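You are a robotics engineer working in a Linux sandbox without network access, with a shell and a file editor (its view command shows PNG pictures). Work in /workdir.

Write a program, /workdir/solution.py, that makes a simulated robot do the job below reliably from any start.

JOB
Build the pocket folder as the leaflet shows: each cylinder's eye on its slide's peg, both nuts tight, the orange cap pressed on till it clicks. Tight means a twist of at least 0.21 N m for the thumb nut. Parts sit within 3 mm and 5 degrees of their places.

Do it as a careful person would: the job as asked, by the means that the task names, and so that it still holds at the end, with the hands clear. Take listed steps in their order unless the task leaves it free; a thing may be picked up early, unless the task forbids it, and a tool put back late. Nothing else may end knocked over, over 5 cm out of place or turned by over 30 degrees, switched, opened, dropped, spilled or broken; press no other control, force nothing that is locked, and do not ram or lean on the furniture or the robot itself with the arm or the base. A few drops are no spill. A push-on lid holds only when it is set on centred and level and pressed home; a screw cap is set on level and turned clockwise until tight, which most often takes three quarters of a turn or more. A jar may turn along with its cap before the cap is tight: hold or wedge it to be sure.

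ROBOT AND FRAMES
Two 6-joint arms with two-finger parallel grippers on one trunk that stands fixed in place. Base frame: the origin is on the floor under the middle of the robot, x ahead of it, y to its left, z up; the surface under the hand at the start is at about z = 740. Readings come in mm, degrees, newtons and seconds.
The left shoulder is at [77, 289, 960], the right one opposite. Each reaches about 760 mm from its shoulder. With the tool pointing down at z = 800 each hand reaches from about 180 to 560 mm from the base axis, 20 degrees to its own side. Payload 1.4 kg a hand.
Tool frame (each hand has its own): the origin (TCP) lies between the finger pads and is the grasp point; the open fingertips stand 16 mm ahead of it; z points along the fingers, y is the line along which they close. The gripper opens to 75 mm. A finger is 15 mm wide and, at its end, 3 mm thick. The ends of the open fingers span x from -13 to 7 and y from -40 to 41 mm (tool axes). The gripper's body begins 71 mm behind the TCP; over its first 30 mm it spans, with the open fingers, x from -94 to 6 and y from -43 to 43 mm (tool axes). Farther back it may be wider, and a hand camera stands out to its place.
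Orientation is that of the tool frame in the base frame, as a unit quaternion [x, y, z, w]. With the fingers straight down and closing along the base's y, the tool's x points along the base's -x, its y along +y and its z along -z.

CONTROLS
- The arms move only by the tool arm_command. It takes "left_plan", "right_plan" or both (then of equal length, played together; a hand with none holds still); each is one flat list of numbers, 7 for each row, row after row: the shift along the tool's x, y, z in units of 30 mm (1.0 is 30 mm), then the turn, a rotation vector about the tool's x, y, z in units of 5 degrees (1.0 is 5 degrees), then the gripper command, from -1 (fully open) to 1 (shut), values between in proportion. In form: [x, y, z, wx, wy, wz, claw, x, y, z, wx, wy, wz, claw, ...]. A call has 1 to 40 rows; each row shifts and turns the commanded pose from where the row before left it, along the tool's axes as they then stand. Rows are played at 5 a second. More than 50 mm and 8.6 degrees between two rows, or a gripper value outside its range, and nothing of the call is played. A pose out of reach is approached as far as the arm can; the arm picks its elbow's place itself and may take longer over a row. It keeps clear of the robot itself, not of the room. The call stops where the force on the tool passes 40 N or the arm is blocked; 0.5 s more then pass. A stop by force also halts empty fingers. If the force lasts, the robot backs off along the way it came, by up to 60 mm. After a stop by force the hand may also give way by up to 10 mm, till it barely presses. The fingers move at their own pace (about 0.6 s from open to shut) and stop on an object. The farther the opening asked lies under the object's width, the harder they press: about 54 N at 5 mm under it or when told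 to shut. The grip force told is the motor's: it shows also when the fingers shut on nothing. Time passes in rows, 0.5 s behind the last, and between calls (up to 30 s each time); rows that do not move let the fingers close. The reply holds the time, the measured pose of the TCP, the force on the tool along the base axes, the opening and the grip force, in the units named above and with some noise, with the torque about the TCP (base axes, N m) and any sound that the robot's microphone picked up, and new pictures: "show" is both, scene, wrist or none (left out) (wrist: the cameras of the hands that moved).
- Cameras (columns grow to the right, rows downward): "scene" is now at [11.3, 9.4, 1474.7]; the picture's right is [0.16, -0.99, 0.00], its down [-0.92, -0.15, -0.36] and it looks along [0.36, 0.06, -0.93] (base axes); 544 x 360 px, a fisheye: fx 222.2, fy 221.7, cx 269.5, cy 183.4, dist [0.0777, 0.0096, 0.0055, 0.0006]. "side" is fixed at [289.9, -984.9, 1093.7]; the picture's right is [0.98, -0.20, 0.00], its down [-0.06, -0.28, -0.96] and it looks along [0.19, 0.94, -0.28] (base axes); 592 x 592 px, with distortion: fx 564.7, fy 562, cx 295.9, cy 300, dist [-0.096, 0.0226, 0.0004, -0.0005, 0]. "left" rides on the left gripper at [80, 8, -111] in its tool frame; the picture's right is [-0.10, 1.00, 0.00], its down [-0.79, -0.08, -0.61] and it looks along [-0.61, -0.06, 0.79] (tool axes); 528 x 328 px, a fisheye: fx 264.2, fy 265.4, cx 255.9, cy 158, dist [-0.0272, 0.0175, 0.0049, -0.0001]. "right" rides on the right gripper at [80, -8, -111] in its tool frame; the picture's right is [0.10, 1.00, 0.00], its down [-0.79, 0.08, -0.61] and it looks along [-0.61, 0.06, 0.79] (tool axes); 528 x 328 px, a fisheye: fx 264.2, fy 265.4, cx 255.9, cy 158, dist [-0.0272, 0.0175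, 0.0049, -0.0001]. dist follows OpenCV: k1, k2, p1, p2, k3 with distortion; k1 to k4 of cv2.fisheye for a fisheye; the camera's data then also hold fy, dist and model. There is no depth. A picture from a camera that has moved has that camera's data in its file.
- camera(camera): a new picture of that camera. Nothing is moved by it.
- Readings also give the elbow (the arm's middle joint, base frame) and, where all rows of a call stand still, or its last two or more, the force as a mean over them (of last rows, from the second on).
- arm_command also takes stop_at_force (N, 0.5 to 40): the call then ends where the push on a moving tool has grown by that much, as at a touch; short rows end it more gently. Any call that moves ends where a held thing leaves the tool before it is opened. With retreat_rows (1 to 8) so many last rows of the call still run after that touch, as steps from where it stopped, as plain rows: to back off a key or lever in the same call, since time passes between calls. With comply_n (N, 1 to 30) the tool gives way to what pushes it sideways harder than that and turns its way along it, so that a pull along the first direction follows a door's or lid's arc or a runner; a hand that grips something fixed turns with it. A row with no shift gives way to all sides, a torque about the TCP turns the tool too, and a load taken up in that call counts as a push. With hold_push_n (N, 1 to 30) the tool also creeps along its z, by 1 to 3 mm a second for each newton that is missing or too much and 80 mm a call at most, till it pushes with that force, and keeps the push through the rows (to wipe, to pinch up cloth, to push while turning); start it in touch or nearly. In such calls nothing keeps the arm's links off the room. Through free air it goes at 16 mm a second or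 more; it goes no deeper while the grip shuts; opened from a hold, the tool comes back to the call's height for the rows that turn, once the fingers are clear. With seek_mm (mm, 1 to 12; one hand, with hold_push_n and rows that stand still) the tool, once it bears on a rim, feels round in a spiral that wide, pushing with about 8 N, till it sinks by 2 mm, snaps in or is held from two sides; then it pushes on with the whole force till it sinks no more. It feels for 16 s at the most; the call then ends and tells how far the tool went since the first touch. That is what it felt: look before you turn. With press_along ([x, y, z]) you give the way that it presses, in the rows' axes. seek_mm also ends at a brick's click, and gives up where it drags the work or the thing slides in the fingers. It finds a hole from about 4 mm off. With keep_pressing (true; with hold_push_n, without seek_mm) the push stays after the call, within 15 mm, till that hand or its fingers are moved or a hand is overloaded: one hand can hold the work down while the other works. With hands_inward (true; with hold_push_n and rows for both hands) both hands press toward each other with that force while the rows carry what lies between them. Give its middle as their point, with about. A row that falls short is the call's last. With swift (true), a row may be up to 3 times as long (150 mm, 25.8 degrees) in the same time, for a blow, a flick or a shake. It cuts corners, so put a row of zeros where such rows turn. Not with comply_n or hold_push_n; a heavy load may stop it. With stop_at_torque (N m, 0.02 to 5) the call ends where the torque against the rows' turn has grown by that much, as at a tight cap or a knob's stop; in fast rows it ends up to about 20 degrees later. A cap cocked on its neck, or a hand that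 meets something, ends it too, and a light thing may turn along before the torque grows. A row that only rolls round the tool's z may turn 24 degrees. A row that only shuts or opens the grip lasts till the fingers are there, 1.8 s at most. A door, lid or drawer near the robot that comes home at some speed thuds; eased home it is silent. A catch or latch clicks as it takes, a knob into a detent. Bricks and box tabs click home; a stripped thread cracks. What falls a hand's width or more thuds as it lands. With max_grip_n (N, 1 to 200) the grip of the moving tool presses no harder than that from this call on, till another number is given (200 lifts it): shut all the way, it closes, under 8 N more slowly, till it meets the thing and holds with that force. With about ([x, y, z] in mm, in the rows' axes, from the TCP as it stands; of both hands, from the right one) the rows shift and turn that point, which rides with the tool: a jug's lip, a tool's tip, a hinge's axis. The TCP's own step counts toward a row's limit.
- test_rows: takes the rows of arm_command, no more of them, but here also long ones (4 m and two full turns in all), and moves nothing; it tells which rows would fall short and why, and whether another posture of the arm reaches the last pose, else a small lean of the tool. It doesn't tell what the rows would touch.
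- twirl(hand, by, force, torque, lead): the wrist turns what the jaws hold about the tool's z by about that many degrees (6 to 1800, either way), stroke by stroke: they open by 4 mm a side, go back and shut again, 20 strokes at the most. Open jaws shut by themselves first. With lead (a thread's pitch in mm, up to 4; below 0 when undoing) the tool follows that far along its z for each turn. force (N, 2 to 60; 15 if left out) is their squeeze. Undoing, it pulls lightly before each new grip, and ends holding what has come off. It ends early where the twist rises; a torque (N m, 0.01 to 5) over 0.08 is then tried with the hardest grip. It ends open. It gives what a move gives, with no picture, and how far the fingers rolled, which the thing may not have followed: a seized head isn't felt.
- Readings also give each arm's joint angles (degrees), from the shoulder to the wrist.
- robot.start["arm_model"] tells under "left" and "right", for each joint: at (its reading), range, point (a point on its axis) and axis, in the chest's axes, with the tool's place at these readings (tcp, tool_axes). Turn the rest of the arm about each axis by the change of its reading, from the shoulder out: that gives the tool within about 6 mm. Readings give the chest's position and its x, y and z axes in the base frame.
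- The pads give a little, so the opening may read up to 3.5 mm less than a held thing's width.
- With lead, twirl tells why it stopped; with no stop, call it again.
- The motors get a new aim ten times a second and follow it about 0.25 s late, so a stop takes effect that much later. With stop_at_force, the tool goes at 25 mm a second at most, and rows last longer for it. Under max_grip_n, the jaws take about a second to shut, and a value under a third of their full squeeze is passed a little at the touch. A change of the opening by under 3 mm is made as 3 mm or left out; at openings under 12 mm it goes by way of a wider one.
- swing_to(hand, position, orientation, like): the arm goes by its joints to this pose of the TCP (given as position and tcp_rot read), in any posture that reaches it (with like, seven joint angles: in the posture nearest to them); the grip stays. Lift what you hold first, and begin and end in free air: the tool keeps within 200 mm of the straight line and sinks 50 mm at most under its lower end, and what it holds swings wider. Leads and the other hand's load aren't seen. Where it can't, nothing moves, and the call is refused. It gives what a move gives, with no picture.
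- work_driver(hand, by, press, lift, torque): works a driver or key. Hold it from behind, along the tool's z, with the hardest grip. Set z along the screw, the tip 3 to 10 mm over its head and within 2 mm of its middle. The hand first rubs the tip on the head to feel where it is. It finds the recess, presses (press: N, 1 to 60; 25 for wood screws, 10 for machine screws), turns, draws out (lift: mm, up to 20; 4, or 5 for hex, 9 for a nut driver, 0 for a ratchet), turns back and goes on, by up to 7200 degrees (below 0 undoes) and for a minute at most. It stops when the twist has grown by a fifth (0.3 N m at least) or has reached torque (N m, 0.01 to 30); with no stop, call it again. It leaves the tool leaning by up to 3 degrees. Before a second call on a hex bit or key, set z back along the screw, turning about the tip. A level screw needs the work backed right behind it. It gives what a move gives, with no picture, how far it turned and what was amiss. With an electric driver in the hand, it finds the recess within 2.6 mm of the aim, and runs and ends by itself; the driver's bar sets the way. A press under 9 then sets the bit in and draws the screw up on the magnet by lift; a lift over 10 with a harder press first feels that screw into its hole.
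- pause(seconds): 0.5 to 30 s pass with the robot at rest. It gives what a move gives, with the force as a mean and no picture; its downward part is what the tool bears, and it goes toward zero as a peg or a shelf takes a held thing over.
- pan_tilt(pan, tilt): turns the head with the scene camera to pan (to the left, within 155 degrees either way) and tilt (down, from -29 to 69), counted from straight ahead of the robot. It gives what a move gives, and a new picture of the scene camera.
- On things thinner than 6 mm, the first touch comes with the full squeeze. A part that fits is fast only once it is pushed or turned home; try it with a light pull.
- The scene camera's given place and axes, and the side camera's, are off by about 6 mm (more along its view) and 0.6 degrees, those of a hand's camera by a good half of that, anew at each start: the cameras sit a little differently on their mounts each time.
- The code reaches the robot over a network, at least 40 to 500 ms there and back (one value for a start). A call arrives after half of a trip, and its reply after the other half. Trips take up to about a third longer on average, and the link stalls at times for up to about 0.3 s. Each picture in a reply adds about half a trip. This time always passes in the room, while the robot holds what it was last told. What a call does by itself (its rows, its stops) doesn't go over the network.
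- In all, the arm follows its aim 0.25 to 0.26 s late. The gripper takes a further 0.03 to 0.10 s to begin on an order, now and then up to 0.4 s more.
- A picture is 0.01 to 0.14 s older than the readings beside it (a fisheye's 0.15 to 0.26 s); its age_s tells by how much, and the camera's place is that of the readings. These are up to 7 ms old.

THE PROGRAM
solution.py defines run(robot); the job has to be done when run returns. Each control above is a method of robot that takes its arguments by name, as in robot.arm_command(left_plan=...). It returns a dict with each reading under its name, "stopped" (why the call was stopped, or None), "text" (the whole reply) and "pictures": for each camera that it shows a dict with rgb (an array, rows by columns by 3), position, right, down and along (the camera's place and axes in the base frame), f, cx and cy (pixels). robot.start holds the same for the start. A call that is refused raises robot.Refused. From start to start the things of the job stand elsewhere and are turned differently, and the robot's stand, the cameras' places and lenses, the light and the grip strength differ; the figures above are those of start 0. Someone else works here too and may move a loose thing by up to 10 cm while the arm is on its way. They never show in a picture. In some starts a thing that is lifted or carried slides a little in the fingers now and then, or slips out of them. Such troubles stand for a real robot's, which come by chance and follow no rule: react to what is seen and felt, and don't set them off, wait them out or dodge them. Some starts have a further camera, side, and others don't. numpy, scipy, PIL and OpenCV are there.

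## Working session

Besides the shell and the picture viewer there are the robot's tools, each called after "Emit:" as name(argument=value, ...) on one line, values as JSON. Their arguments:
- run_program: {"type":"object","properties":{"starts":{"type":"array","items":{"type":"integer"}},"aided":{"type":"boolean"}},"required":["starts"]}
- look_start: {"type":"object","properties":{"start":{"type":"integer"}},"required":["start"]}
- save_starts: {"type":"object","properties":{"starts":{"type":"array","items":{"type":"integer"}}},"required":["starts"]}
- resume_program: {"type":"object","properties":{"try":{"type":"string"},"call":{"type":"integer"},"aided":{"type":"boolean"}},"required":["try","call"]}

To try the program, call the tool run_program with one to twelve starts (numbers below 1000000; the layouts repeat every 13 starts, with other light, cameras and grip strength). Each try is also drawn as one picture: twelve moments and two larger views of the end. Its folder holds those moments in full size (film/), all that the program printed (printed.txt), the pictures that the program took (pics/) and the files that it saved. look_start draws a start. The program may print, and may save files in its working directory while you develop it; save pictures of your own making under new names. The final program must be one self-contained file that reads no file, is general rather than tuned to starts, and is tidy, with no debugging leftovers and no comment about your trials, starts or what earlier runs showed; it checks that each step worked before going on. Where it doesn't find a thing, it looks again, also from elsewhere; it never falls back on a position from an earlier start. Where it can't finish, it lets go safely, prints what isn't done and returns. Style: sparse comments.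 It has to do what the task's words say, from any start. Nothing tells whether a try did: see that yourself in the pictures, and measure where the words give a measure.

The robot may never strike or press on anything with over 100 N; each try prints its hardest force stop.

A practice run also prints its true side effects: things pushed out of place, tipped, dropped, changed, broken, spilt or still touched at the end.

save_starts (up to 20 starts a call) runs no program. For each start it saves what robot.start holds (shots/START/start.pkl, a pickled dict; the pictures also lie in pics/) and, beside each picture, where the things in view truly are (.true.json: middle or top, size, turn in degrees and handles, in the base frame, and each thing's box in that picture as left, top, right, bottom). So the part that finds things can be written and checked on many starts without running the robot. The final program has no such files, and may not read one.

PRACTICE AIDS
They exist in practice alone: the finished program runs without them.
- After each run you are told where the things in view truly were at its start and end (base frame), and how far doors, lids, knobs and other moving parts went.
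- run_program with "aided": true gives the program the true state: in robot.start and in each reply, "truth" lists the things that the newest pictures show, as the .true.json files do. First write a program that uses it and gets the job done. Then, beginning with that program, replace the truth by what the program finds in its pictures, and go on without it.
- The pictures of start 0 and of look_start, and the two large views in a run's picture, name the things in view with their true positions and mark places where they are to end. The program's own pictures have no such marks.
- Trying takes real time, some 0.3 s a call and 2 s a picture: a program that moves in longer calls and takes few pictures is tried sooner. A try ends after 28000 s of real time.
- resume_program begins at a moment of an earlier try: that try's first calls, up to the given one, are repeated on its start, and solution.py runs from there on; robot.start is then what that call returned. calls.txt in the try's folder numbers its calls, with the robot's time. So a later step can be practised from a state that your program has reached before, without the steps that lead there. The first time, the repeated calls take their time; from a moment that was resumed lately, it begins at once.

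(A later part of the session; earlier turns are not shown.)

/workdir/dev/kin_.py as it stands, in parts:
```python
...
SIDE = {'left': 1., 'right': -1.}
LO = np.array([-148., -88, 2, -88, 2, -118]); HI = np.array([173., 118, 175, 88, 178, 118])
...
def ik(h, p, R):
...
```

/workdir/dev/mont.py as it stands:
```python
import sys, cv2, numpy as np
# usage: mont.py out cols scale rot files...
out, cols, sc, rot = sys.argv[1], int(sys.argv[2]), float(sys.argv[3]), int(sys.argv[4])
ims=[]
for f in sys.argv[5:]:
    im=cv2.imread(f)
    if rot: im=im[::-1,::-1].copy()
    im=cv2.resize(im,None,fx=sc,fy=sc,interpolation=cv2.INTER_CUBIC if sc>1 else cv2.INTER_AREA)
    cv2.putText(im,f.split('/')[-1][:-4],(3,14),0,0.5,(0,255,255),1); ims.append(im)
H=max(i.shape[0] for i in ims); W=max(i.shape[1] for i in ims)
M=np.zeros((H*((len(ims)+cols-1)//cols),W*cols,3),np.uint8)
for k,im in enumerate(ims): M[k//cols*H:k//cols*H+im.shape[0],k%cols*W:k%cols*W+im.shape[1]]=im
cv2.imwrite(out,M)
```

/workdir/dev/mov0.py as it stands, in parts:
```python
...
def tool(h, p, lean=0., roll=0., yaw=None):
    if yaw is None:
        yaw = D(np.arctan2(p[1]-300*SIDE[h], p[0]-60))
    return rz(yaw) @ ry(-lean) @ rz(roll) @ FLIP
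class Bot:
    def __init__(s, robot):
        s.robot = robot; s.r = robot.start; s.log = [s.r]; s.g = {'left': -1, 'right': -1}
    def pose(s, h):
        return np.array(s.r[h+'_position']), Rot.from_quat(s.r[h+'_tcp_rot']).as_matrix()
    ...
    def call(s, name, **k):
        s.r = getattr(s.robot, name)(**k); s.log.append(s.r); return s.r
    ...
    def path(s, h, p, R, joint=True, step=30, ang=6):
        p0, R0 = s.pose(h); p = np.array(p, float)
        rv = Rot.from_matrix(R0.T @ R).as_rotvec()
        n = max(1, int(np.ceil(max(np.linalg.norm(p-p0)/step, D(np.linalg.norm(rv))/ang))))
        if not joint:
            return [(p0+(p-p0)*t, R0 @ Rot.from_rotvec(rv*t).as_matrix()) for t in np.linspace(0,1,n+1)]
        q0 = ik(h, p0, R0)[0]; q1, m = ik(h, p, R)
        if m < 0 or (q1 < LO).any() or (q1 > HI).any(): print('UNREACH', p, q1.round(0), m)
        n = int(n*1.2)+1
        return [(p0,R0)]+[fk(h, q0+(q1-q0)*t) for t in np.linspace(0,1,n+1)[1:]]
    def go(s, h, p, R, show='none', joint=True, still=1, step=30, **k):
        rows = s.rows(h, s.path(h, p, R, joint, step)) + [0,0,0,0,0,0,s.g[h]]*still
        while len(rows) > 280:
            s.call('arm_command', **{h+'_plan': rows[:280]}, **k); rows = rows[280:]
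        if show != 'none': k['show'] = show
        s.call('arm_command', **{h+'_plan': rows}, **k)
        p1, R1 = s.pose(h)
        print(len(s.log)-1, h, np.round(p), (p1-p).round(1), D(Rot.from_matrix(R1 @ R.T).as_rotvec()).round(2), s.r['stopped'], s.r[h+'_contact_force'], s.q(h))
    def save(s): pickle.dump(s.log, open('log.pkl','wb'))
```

View /workdir/v/a.png

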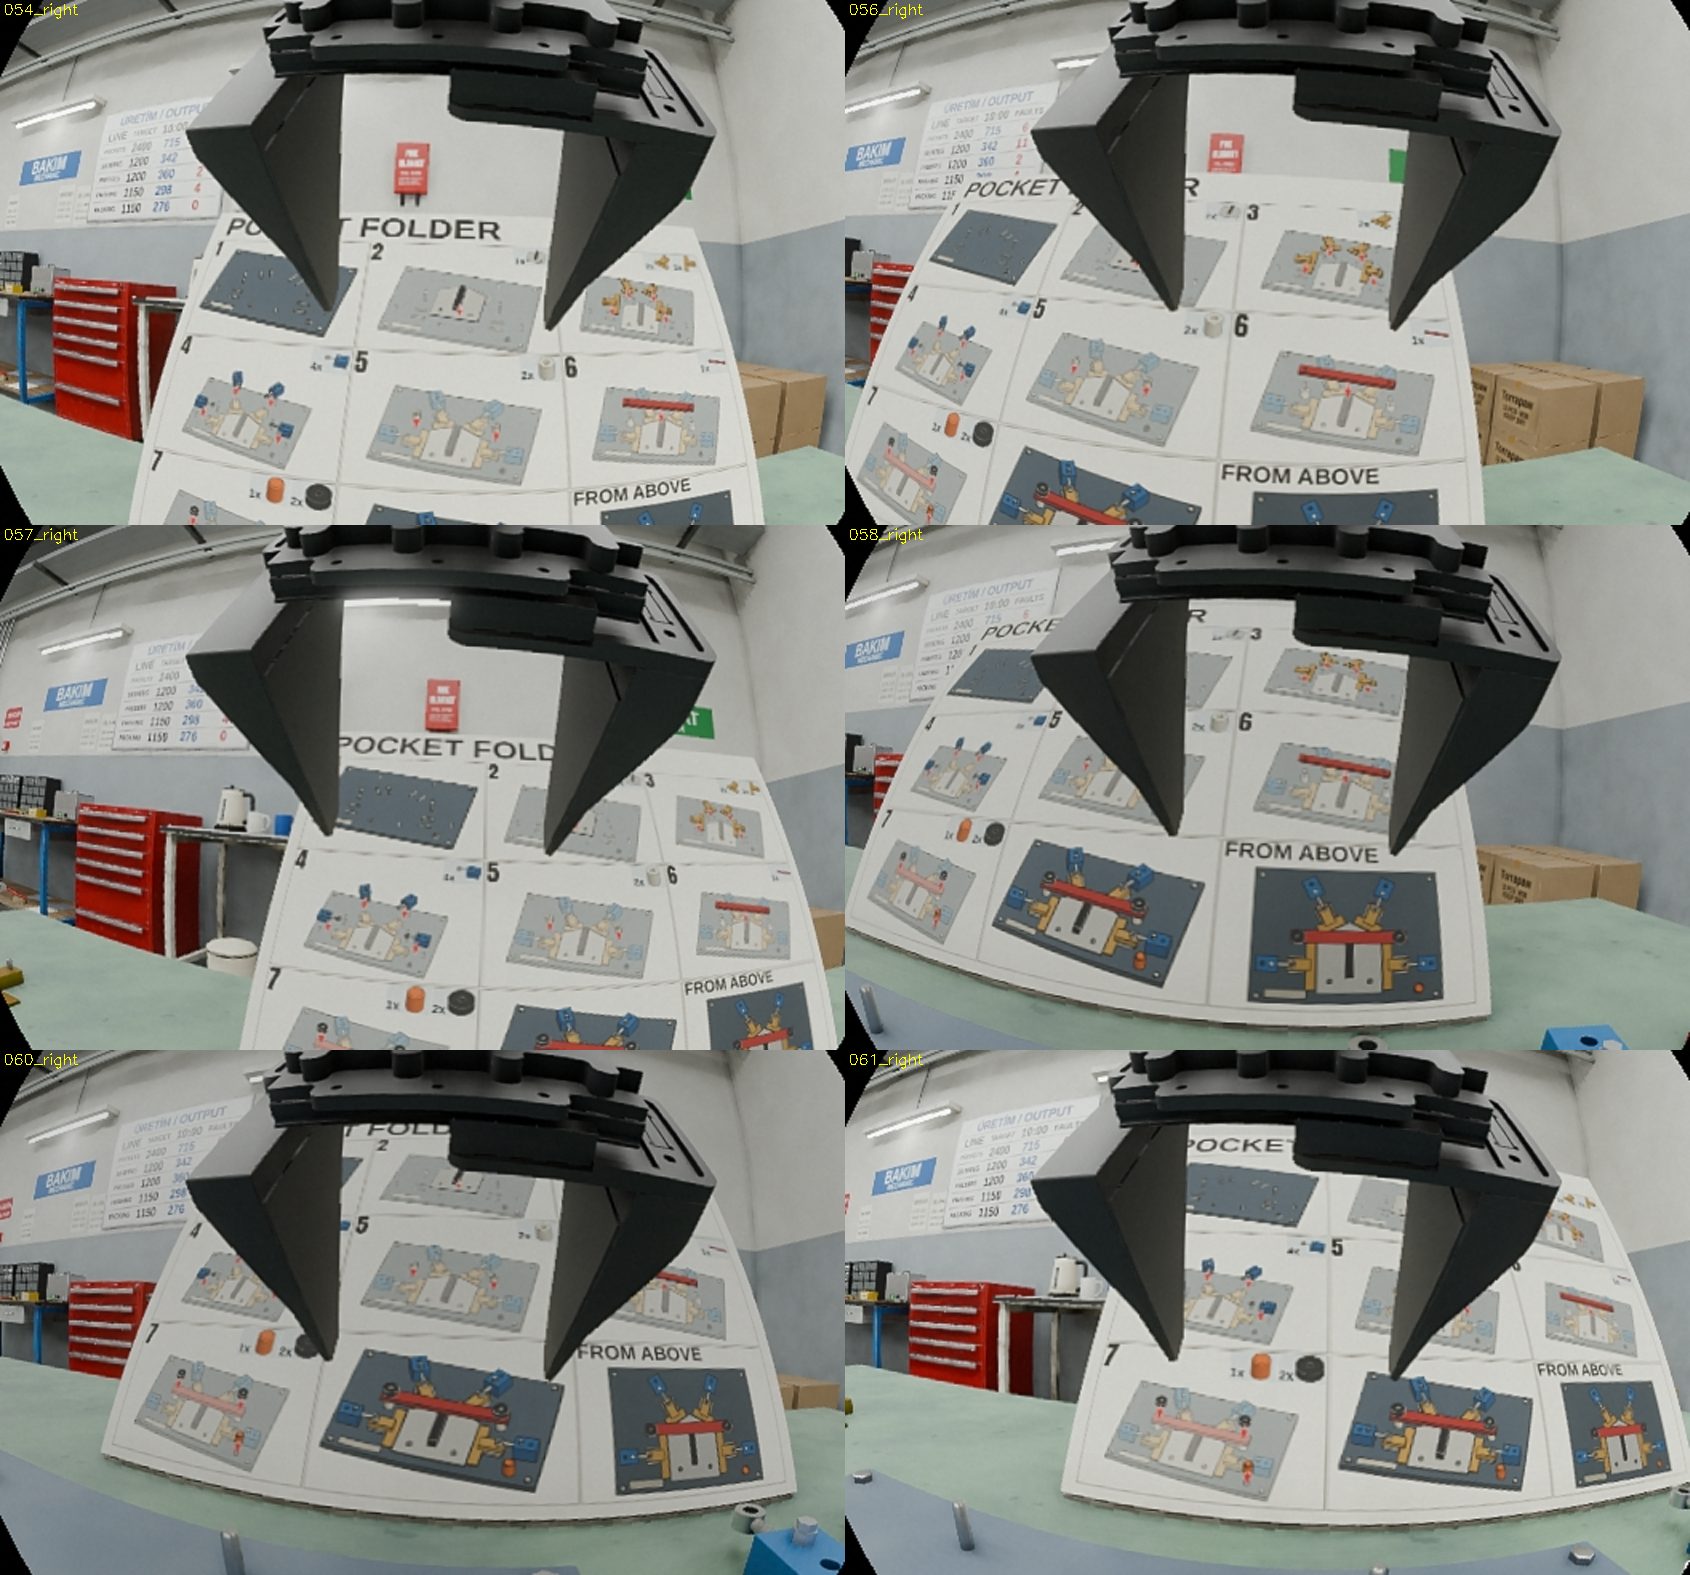

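```bash
cd /workdir; python3 -c "
import cv2,numpy as np
a=cv2.imread('runs/004_start0/pics/058_right.png')[::-1,::-1]
b=cv2.imread('runs/004_start0/pics/060_right.png')[::-1,::-1]
A=cv2.resize(a[200:305,240:390],None,fx=8,fy=8,interpolation=cv2.INTER_LANCZOS4)
B=cv2.resize(b[180:285,195:345+10],None,fx=8,fy=8,interpolation=cv2.INTER_LANCZOS4)[:,:1200]
cv2.imwrite('v/a.png',np.vstack([A,B]))
"
```

```text
(no output)
```

View /workdir/v/a.png

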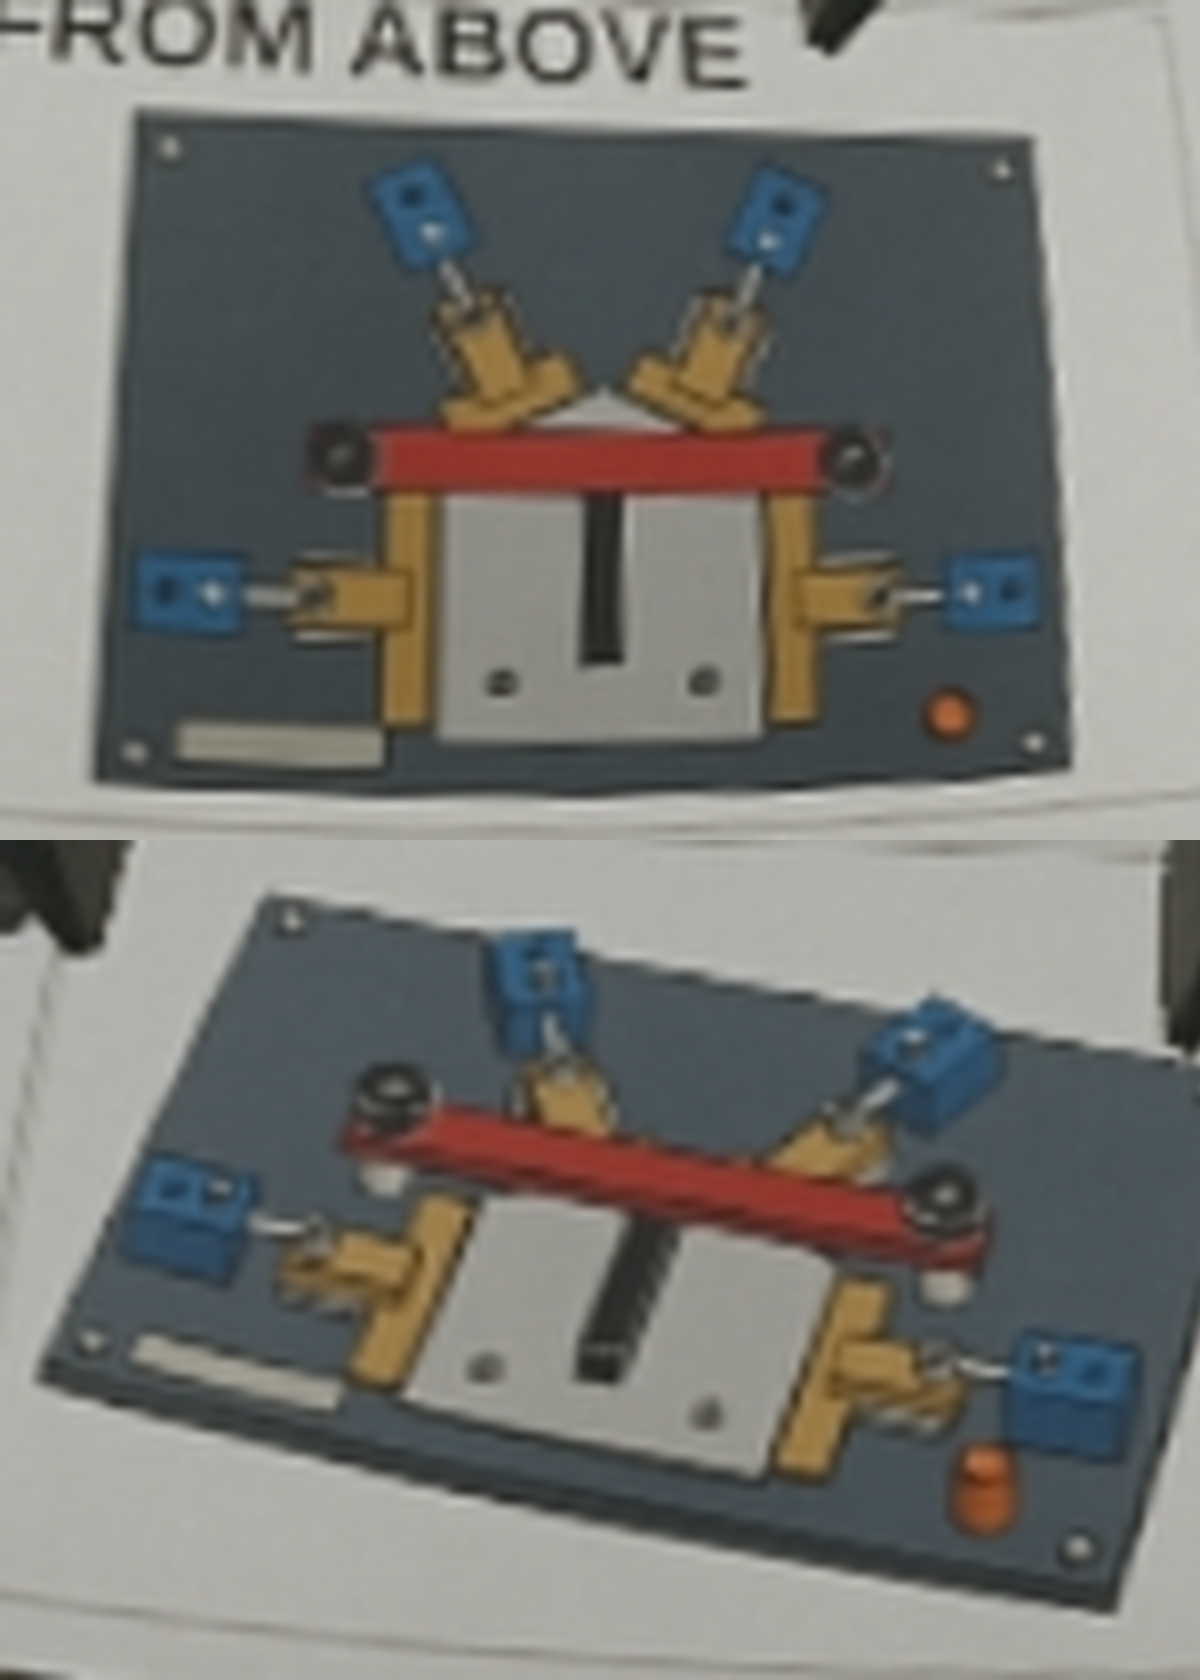

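```bash
cd /workdir; python3 - <<'EOF'
s=open('dev/mov0.py').read()
s=s.replace("s.g = {'left': -1, 'right': -1}","s.g = {'left': -1, 'right': -1}; s.cmd = {h: s.pose(h) for h in SIDE}")
s=s.replace("p0, R0 = s.pose(h); p = np.array(p, float)","p0, R0 = s.cmd[h]; p = np.array(p, float); s.cmd[h] = (p, R)")
open('dev/mov0.py','w').write(s)
EOF
cat > dev/e1.py <<'EOF'
def view(b, h, tgt, lean, dist, yaw=None, roll=0, off=(0, 0), zmin=790):
    tgt = np.array(tgt, float)
    R = tool(h, tgt, lean, roll, yaw)
    d = np.array([-np.sin(RAD(22+off[0])), np.sin(RAD(off[1])), np.cos(RAD(22+off[0]))]); d /= np.linalg.norm(d)
    while True:
        p = tgt - R @ d*dist - R @ [80, 0, -111]
        if p[2] >= zmin: break
        dist += 3
    q, m = ik(h, p, R)
    if m < 3 or (q < LO).any() or (q > HI).any():
        print('skip', tgt, lean, yaw, q.round(), m); return
    b.go(h, p, R, 'wrist')
def run(robot):
    b = Bot(robot); h = 'right'
    b.go('left', [300, 500, 950], tool('left', [300,500,950]))
    b.call('pan_tilt', pan=0, tilt=55)
    for tgt, lean, yaw in [([500,-30,750],0,0), ([500,-30,750],0,40), ([450,-170,750],0,0), ([450,-170,750],0,-50),([450,-170,750],0,70), ([560,-150,750],10,0), ([560,-150,750],25,20), ([600,-90,750],25,20),
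                           ([620,-30,750],25,30), ([560,-30,750],25,0), ([460,-30,750],20,20), ([460,60,750],20,40), ([550,60,750],25,40), ([520,-120,750],40,20),([520,-20,750],45,50)]:
        view(b, h, tgt, lean, 150, yaw, zmin=825)
    b.go(h, [400,-200,900], tool(h, [400,-200,900]))
    for tgt in [[342,-87,755], [430,-244,747], [412,-367,750], [505,-344,750], [450,-490,745]]:
        for lean, yaw in [(0,None),(25,None),(0,70),(0,-70)]:
            view(b, h, tgt, lean, 120, yaw, zmin=795)
    b.go(h, [300, -500, 950], tool(h, [300,-500,950]))
    h = 'left'
    for tgt, lean, yaw in [([500,0,750],0,-30), ([450,90,750],0,0),([450,90,750],0,-70), ([560,70,750],10,0), ([560,70,750],25,-20), ([600,0,750],25,-20),
                           ([620,-60,750],30,-30), ([460,-30,750],20,-30), ([520,50,750],40,-40),([520,-80,750],45,-50)]:
        view(b, h, tgt, lean, 150, yaw, zmin=825)
    for tgt in [[345,63,750], [343,268,745], [549,427,750]]:
        for lean, yaw in [(0,None),(25,None),(0,50),(0,-70),(0,-120),(35,-60),(35,40)]:
            view(b, h, tgt, lean, 120, yaw, zmin=790)
    b.save()
EOF
cat dev/kin_.py dev/mov0.py dev/e1.py > solution.py
```

```text
(no output)
```

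Emit:
run_program(starts=[0], aided=true)

```text
start 0: the program ran to its end; ended at 214 s after 60 calls; force stops 0; side effects: none; picture: runs/005_start0/film.png
truly, at the start (base frame, mm): pocket template middle [343.0, 268.0, 750.0], turned -33.0 degrees; long folding slide middle [743.0, 339.0, 752.0], turned 6.0 degrees; air cylinder middle [342.0, -87.0, 757.0], turned 45.0 degrees; long folding slide middle [549.0, 427.0, 752.0], turned -39.0 degrees; air cylinder middle [276.0, -184.0, 757.0], turned 155.0 degrees; short folding slide middle [641.0, 251.0, 752.0], turned 156.0 degrees; air cylinder middle [656.0, -282.0, 757.0], turned 174.0 degrees; short folding slide middle [345.0, 63.0, 752.0], turned 153.0 degrees; air cylinder middle [637.0, -361.0, 757.0], turned -17.0 degrees; bridge bar middle [552.0, -477.0, 745.0], turned 8.0 degrees; spacer sleeve middle [621.0, -221.0, 751.0], turned 31.0 degrees; spacer sleeve middle [412.0, -367.0, 751.0], turned 113.0 degrees; thumb nut middle [430.0, -244.0, 747.0], turned -54.0 degrees; thumb nut middle [555.0, -284.0, 747.0], turned 123.0 degrees; size coding cap middle [505.0, -344.0, 752.0], turned -51.0 degrees
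truly, at the end (base frame, mm): pocket template middle [343.0, 268.0, 750.0], turned -33.0 degrees; long folding slide middle [743.0, 339.0, 752.0], turned 6.0 degrees; air cylinder middle [277.0, -65.0, 757.0], turned 37.0 degrees; long folding slide middle [549.0, 427.0, 752.0], turned -39.0 degrees; air cylinder middle [276.0, -184.0, 757.0], turned 155.0 degrees; short folding slide middle [641.0, 251.0, 752.0], turned 156.0 degrees; air cylinder middle [656.0, -282.0, 757.0], turned 174.0 degrees; short folding slide middle [345.0, 63.0, 752.0], turned 153.0 degrees; air cylinder middle [637.0, -361.0, 757.0], turned -17.0 degrees; bridge bar middle [552.0, -477.0, 745.0], turned 8.0 degrees; spacer sleeve middle [621.0, -221.0, 751.0], turned 31.0 degrees; spacer sleeve middle [412.0, -367.0, 751.0], turned 113.0 degrees; thumb nut middle [430.0, -244.0, 747.0], turned -54.0 degrees; thumb nut middle [555.0, -284.0, 747.0], turned 123.0 degrees; size coding cap middle [505.0, -344.0, 752.0], turned -51.0 degrees
 0.17] None [-5.4, 3.4, 1.4] [ 34.8  32.7 108.1  -3.8  80.1 -11.2]
43 left [359.  51. 792.] [ 1.6 -1.   4.2] [-1.54 -0.54 -0.13] None [-5.1, 5.3, 1.2] [39.4 43.9 86.5 48.3 89.2 -0.5]
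44 left [347.  61. 792.] [-3.   3.4 -6.4] [ 0.8   1.87 -0.25] None [5.3, -2.6, -2.5] [ 39.4  25.5 122.    9.5  89.3  -0.3]
45 left [357.  77. 792.] [-1.9 -2.7  3.2] [-0.79 -0.75 -1.43] None [-5.7, 2.6, 1.0] [ 30.6  33.5 105.2  40.2  89.7  79.3]
46 left [351.  46. 792.] [0.5 0.3 4. ] [-0.77 -0.3   1.35] None [-5.3, 5.4, 1.0] [ 43.6  42.9  88.5  48.   89.7 -25. ]
47 left [336.  47. 792.] [-2.8  3.8 -7.4] [1.   1.24 1.34] None [4.3, -3.4, -2.0] [ 48.6  37.8 100.8  43.   89.7 -70. ]
48 left [343.  67. 792.] [-2.4  2.4 -6.6] [ 1.78  0.7  -0.69] None [4.4, -4.3, -2.7] [ 36.   21.1 133.1  -4.9  77.  -21.2]
49 left [342.  60. 792.] [-1.2  0.5  2.1] [-1.08  0.71 -0.14] None [-2.2, 5.3, 1.1] [ 49.2  32.2 109.   37.9 123.8  88.8]
50 left [359. 266. 793.] [-2.8 -0.4 -4. ] [0.86 0.98 0.72] None [5.5, -1.5, -2.3] [  6.8  30.1 113.2  37.9  90.7   1.2]
51 left [342. 268. 791.] [-3.2  0.1 -2.8] [0.43 1.64 0.18] None [3.9, -1.1, -2.9] [  6.8   9.7 144.4   2.6  90.5   0.4]
52 left [353. 280. 793.] [-1.5  0.5  1. ] [ 0.55 -0.63 -1.33] None [-6.1, -1.3, 1.5] [ -2.2  24.3 120.7  34.4  90.5  46.6]
53 left [348. 253. 793.] [2.3 2.  1.4] [ 0.24 -0.45  1.19] None [1.7, 0.7, -0.1] [ 15.9  24.1 121.   34.5  90.4 -53. ]
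54 left [335. 254. 793.] [-1.7  3.1 -1.7] [0.85 1.28 1.18] None [4.4, -1.3, -1.4] [  18.1   16.8  133.1   31.6   90.4 -100.6]
55 left [337. 278. 791.] [-2.1  0.4 -4.2] [ 1.11  1.35 -0.87] None [5.1, 0.1, -2.7] [ -6.1  12.  142.8  11.3  59.5 -63. ]
56 left [334. 260. 791.] [-3.6 -0.8 -4.2] [-0.39  1.95 -0.94] None [4.5, -0.6, -2.7] [ 18.4   9.7 146.4   5.2 117.9  52.4]
skip [549. 427. 750.] 0 None [-15.  82.  14.  84.  90.  -0.] -35.924650768897436
57 left [552. 428. 792.] [ 1.8 -0.1  6.2] [ 0.94 -1.24  1.03] None [-9.0, -2.0, 1.3] [-14.2  47.3  81.4  24.9  91.1   1. ]
skip [549. 427. 750.] 0 50 [-18.  82.  14.  84.  90.  32.] -25.66086566661818
58 left [555. 410. 792.] [1.  2.7 7.3] [ 0.64 -1.29  1.19] None [-12.1, -0.9, 0.1] [ -7.9  65.8  44.5  68.4  90.4 -76.7]
skip [549. 427. 750.] 0 -120 [  -9.   52.   73.   55.   90. -129.] 66.68067758346552
59 left [547. 431. 792.] [ -5.3  -1.6 -11.9] [0.31 2.26 0.2 ] None [9.0, 4.5, -1.0] [-21.4  59.3  62.7  53.9  56.6 -79.3]
60 left [546. 424. 792.] [ -5.6  -1.5 -12.4] [-0.77  2.24 -1.29] None [6.7, 1.1, -0.8] [-11.3  44.1  93.9  12.4 105.1  23.2]
```

```bash
cd /workdir; cat runs/005_start0/printed.txt | cut -c1-150; ls runs/005_start0/pics/*.png | wc -l
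```

```text
1 left [300 500 950] [ 0.3 -1.9  8.2] [ 0.67 -0.49  0.69] None [1.0, -0.4, 2.7] [-39.5  17.7  88.9  72.7  90.2   1. ]
skip [500. -30. 750.] 0 0 [29. 79. 14. 87. 90. 29.] -32.361319651941585
skip [500. -30. 750.] 0 40 [32. 79. 14. 87. 90. -8.] -38.373894619133125
3 right [ 455. -170.  825.] [-4.9 -1.2  3.7] [0.23 0.69 0.46] None [-8.4, -2.6, 0.7] [16.5 47.  73.1 60.5 89.6 15.9]
4 right [ 453. -174.  825.] [-4.6  2.  -8.2] [0.05 1.74 1.23] None [5.1, 1.7, -0.6] [12.7 43.5 82.5 55.8 89.6 61.5]
5 right [ 452. -166.  825.] [-1.5 -2.   0.8] [ 0.45 -0.24 -1.35] None [-5.7, -3.7, 0.1] [ 23.   43.7  79.6  56.4  89.7 -45.7]
6 right [ 552. -150.  825.] [0.5 4.6 7.9] [ 0.69 -0.67  1.33] None [-13.0, -3.6, -0.6] [16.9 66.1 35.3 68.  92.2 15.5]
7 right [ 528. -162.  826.] [ -5.6  -0.9 -11.8] [-1.01  2.14 -0.68] None [8.6, 2.6, -1.6] [16.4 42.8 84.4 30.3 89.  -2.7]
8 right [ 568. -102.  826.] [ 2.4 -0.7  7.6] [ 0.83 -1.06  0.56] None [-11.2, -4.9, -0.3] [21.1 53.5 61.2 39.  89.9  0.6]
skip [620. -30. 750.] 25 30 [25. 79. 14. 63. 88. -4.] -0.23646268668699122
9 right [526. -30. 826.] [0.8 1.4 6.8] [ 0.81 -0.65  1.12] None [-8.2, -5.0, 0.1] [ 31.7  54.   60.   43.2 102.1  28.4]
10 right [436. -39. 827.] [ -1.3  -6.  -10. ] [-1.29  1.23 -1.37] None [6.9, 4.4, -0.7] [35.  40.4 87.2 35.  95.9 15.3]
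11 right [441.  44. 827.] [ 3.9 -1.7  6.8] [ 0.42 -1.11 -1.1 ] None [-9.3, -8.5, -0.3] [41.9 50.3 66.1 42.6 91.4  2.6]
12 right [524.  38. 826.] [2.3 2.4 8.7] [ 0.34 -1.51 -0.79] None [-11.7, -7.6, -0.5] [36.2 64.3 40.5 48.9 89.3 -3. ]
13 right [ 450. -145.  826.] [-5.1  2.  -9. ] [-0.83  2.24  1.06] None [5.7, 3.5, -2.1] [ 22.3  21.9 124.4  -3.9  90.8   1. ]
14 right [459. -92. 825.] [-6.  -5.2 -0.3] [-0.75  0.94 -1.14] None [-6.2, -1.7, 2.1] [ 22.4  24.8 120.8  -6.1  71.9 -19.6]
15 right [ 400 -200  900] [-1.8  3.2  2. ] [ 0.81 -0.81  1.33] None [-7.3, -1.6, -1.6] [16.8 28.5 86.4 64.1 89.4 -0.9]
16 right [357. -76. 797.] [4.2 0.9 9.1] [ 1.09 -0.72 -0.34] None [0.2, 0.5, 2.8] [36.6 40.1 90.7 48.  89.5 -0.1]
17 right [344. -85. 797.] [-2.8 -3.2 -6.1] [-1.14  1.53 -0.41] None [4.5, 3.4, -1.5] [ 36.9  21.8 126.2   8.9  90.1   0.3]
18 right [348. -70. 797.] [ 1.1 -0.6  3.2] [ 1.06 -0.52 -1.35] None [-4.3, -4.8, 0.8] [ 41.4  38.6  95.   45.4  89.5 -27.4]
19 right [ 348. -104.  797.] [-4.7  0.6 -5.6] [-0.25  1.44  1.28] None [4.2, 1.6, -2.2] [ 27.2  29.  114.   38.4  89.6  95.9]
20 right [ 445. -242.  797.] [-0.3  2.8  4.2] [ 0.19 -1.02 -1.04] None [-8.3, -0.8, 1.1] [ 8.8 43.4 85.9 49.6 89.9  1.2]
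21 right [ 424. -245.  797.] [-5.   1.6 -6.6] [-0.22  2.09 -0.4 ] None [5.5, 0.9, -1.9] [  9.   23.9 123.1  10.   90.2   0.7]
22 right [ 435. -230.  797.] [ 0.3 -3.   3.3] [ 0.37 -0.72 -1.6 ] None [-7.5, -3.0, 1.2] [ 15.4  38.4  95.3  45.5  89.8 -53. ]
23 right [ 435. -258.  797.] [-4.   1.6 -7.5] [0.16 1.43 1.19] None [7.3, 1.1, -2.4] [ 0.4 37.9 99.2 44.3 89.9 69.2]
24 right [ 428. -370.  798.] [-0.7  2.6  3.5] [-0.29 -0.66 -0.82] None [-8.3, 2.3, 0.1] [-10.5  40.5  91.4  47.4  90.2   1.2]
25 right [ 411. -367.  796.] [-4.9  3.  -5.9] [ 0.52  1.88 -0.32] None [5.6, 0.4, -2.3] [-10.5  21.9 126.4   8.7  90.1   0.6]
26 right [ 417. -352.  798.] [-2.  -4.1  2.9] [-0.14 -0.8  -1.51] None [-7.3, -1.0, 0.4] [ -2.3  32.2 106.   41.   90.1 -70.8]
27 right [ 417. -382.  798.] [-1.5  2.   3.1] [-0.37 -0.72  1.1 ] None [-6.4, 2.6, 1.0] [-18.   35.5 100.2  43.5  90.2  50.9]
28 right [ 521. -346.  798.] [ 0.3 -3.1  6.2] [-0.29 -1.13 -1.58] None [-13.0, 0.5, -0.2] [-6.1 62.2 50.3 66.4 90.1  1.1]
29 right [ 504. -344.  796.] [-6.4 -3.1 -9.5] [ 0.27  2.34 -0.9 ] None [7.2, -1.2, -0.7] [ -6.1  37.6 101.1  18.7  90.2   0.5]
30 right [ 510. -329.  798.] [-1.  -3.7  4.9] [-0.01 -0.99 -1.44] None [-9.4, -1.1, -0.2] [  1.   50.6  72.7  55.7  90.1 -67.5]
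31 right [ 510. -359.  798.] [0.4 2.  6. ] [-0.27 -0.79  1.03] None [-9.6, 1.8, 0.0] [-11.8  53.4  67.2  58.6  90.1  57.2]
32 right [ 463. -496.  795.] [0.1 0.6 5.7] [-0.63 -0.68 -1.21] None [-10.0, 5.9, 0.5] [-25.9  57.7  59.6  61.8  90.3   1.3]
33 right [ 443. -487.  797.] [-6.3  3.  -8.9] [ 0.98  2.04 -0.32] None [6.6, -2.5, -1.7] [-26.   33.7 107.3  16.3  90.1   0.3]
34 right [ 455. -476.  795.] [-4.  -4.4  4.6] [-0.53 -0.65 -1.76] None [-8.1, 2.2, 0.8] [-18.8  43.3  86.8  49.1  90.3 -87. ]
35 right [ 455. -504.  795.] [-0.8  1.5  5.3] [-0.71 -0.62  1.03] None [-7.8, 5.8, 0.4] [-30.6  53.6  67.6  58.   90.4  38.4]
36 right [ 300 -500  950] [ 4.3 -1.9 -2.8] [-0.72  0.02 -0.9 ] None [6.3, -3.5, 1.9] [-39.5  19.4  89.2  71.   90.5   1.2]
skip [500.   0. 750.] 0 -30 [34. 79. 14. 87. 90.  4.] -54.74239786992257
37 left [455.  90. 825.] [-4.3  0.3  6.2] [-0.34  0.57 -0.34] None [-4.6, 3.2, 0.9] [25.6 54.6 58.7 67.1 89.4 25.2]
38 left [452.  86. 825.] [-0.5  0.7  1. ] [-0.34  0.52  1.19] None [3.9, -1.6, 1.3] [ 31.9  54.1  60.6  65.6  89.4 -36.9]
skip [560.  70. 750.] 10 0 [24. 78. 14. 79. 94. 24.] -19.17120953221297
39 left [528.  82. 826.] [ -6.4  -1.7 -12.7] [ 0.59  2.   -1.32] None [8.4, -5.4, -0.9] [25.6 49.1 73.3 34.7 91.5  4.1]
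skip [600.   0. 750.] 25 -20 [30. 73. 25. 57. 94.  9.] 2.6181756724084835
skip [620. -60. 750.] 30 -30 [33. 80. 14. 57. 92.  3.] -13.159863862905354
40 left [438. -17. 827.] [  0.6  -0.6 -11.4] [-0.07  0.68 -0.65] None [3.9, -3.6, -1.7] [40.2 48.2 74.  38.6 92.8  9.1]
41 left [463.  98. 826.] [ -3.8   4.  -10.4] [1.45 2.   1.2 ] None [5.5, -3.8, -2.3] [ 24.1  27.7 115.3   0.5  80.9 -11.6]
42 left [459.  -8. 825.] [-4.5  8.2  0. ] [1.11 0.29 0.17] None [-5.4, 3.4, 1.4] [ 34.8  32.7 108.1  -3.8  80.1 -11.2]
43 left [359.  51. 792.] [ 1.6 -1.   4.2] [-1.54 -0.54 -0.13] None [-5.1, 5.3, 1.2] [39.4 43.9 86.5 48.3 89.2 -0.5]
44 left [347.  61. 792.] [-3.   3.4 -6.4] [ 0.8   1.87 -0.25] None [5.3, -2.6, -2.5] [ 39.4  25.5 122.    9.5  89.3  -0.3]
45 left [357.  77. 792.] [-1.9 -2.7  3.2] [-0.79 -0.75 -1.43] None [-5.7, 2.6, 1.0] [ 30.6  33.5 105.2  40.2  89.7  79.3]
46 left [351.  46. 792.] [0.5 0.3 4. ] [-0.77 -0.3   1.35] None [-5.3, 5.4, 1.0] [ 43.6  42.9  88.5  48.   89.7 -25. ]
47 left [336.  47. 792.] [-2.8  3.8 -7.4] [1.   1.24 1.34] None [4.3, -3.4, -2.0] [ 48.6  37.8 100.8  43.   89.7 -70. ]
48 left [343.  67. 792.] [-2.4  2.4 -6.6] [ 1.78  0.7  -0.69] None [4.4, -4.3, -2.7] [ 36.   21.1 133.1  -4.9  77.  -21.2]
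49 left [342.  60. 792.] [-1.2  0.5  2.1] [-1.08  0.71 -0.14] None [-2.2, 5.3, 1.1] [ 49.2  32.2 109.   37.9 123.8  88.8]
50 left [359. 266. 793.] [-2.8 -0.4 -4. ] [0.86 0.98 0.72] None [5.5, -1.5, -2.3] [  6.8  30.1 113.2  37.9  90.7   1.2]
51 left [342. 268. 791.] [-3.2  0.1 -2.8] [0.43 1.64 0.18] None [3.9, -1.1, -2.9] [  6.8   9.7 144.4   2.6  90.5   0.4]
52 left [353. 280. 793.] [-1.5  0.5  1. ] [ 0.55 -0.63 -1.33] None [-6.1, -1.3, 1.5] [ -2.2  24.3 120.7  34.4  90.5  46.6]
53 left [348. 253. 793.] [2.3 2.  1.4] [ 0.24 -0.45  1.19] None [1.7, 0.7, -0.1] [ 15.9  24.1 121.   34.5  90.4 -53. ]
54 left [335. 254. 793.] [-1.7  3.1 -1.7] [0.85 1.28 1.18] None [4.4, -1.3, -1.4] [  18.1   16.8  133.1   31.6   90.4 -100.6]
55 left [337. 278. 791.] [-2.1  0.4 -4.2] [ 1.11  1.35 -0.87] None [5.1, 0.1, -2.7] [ -6.1  12.  142.8  11.3  59.5 -63. ]
56 left [334. 260. 791.] [-3.6 -0.8 -4.2] [-0.39  1.95 -0.94] None [4.5, -0.6, -2.7] [ 18.4   9.7 146.4   5.2 117.9  52.4]
skip [549. 427. 750.] 0 None [-15.  82.  14.  84.  90.  -0.] -35.924650768897436
57 left [552. 428. 792.] [ 1.8 -0.1  6.2] [ 0.94 -1.24  1.03] None [-9.0, -2.0, 1.3] [-14.2  47.3  81.4  24.9  91.1   1. ]
skip [549. 427. 750.] 0 50 [-18.  82.  14.  84.  90.  32.] -25.66086566661818
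58 left [555. 410. 792.] [1.  2.7 7.3] [ 0.64 -1.29  1.19] None [-12.1, -0.9, 0.1] [ -7.9  65.8  44.5  68.4  90.4 -76.7]
skip [549. 427. 750.] 0 -120 [  -9.   52.   73.   55.   90. -129.] 66.68067758346552
59 left [547. 431. 792.] [ -5.3  -1.6 -11.9] [0.31 2.26 0.2 ] None [9.0, 4.5, -1.0] [-21.4  59.3  62.7  53.9  56.6 -79.3]
60 left [546. 424. 792.] [ -5.6  -1.5 -12.4] [-0.77  2.24 -1.29] None [6.7, 1.1, -0.8] [-11.3  44.1  93.9  12.4 105.1  23.2]
61
```

```bash
cd /workdir; ls runs/005_start0/pics/*.png | xargs -n1 basename | tr '\n' ' '; F=($(ls runs/005_start0/pics/*_right.png | tail -n +2)); python3 dev/mont.py v/a.png 3 1.2 1 ${F[@]:0:12};  python3 dev/mont.py v/b.png 4 0.9 1 ${F[@]:12:20}; F=($(ls runs/005_start0/pics/*_left.png | tail -n +2)); python3 dev/mont.py v/c.png 4 0.9 1 ${F[@]}
```

```text
000_left.png 000_right.png 000_scene.png 000_side.png 002_scene.png 003_right.png 004_right.png 006_right.png 008_right.png 009_right.png 011_right.png 012_right.png 013_right.png 015_right.png 016_right.png 017_right.png 019_right.png 022_right.png 023_right.png 024_right.png 026_right.png 028_right.png 029_right.png 031_right.png 032_right.png 034_right.png 035_right.png 037_right.png 038_right.png 040_right.png 041_right.png 043_right.png 044_right.png 046_right.png 047_right.png 048_right.png 050_right.png 053_left.png 055_left.png 056_left.png 058_left.png 059_left.png 060_left.png 061_left.png 063_left.png 064_left.png 065_left.png 067_left.png 068_left.png 069_left.png 071_left.png 072_left.png 073_left.png 075_left.png 076_left.png 077_left.png 079_left.png 080_left.png 081_left.png 083_left.png 084_left.png 
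```

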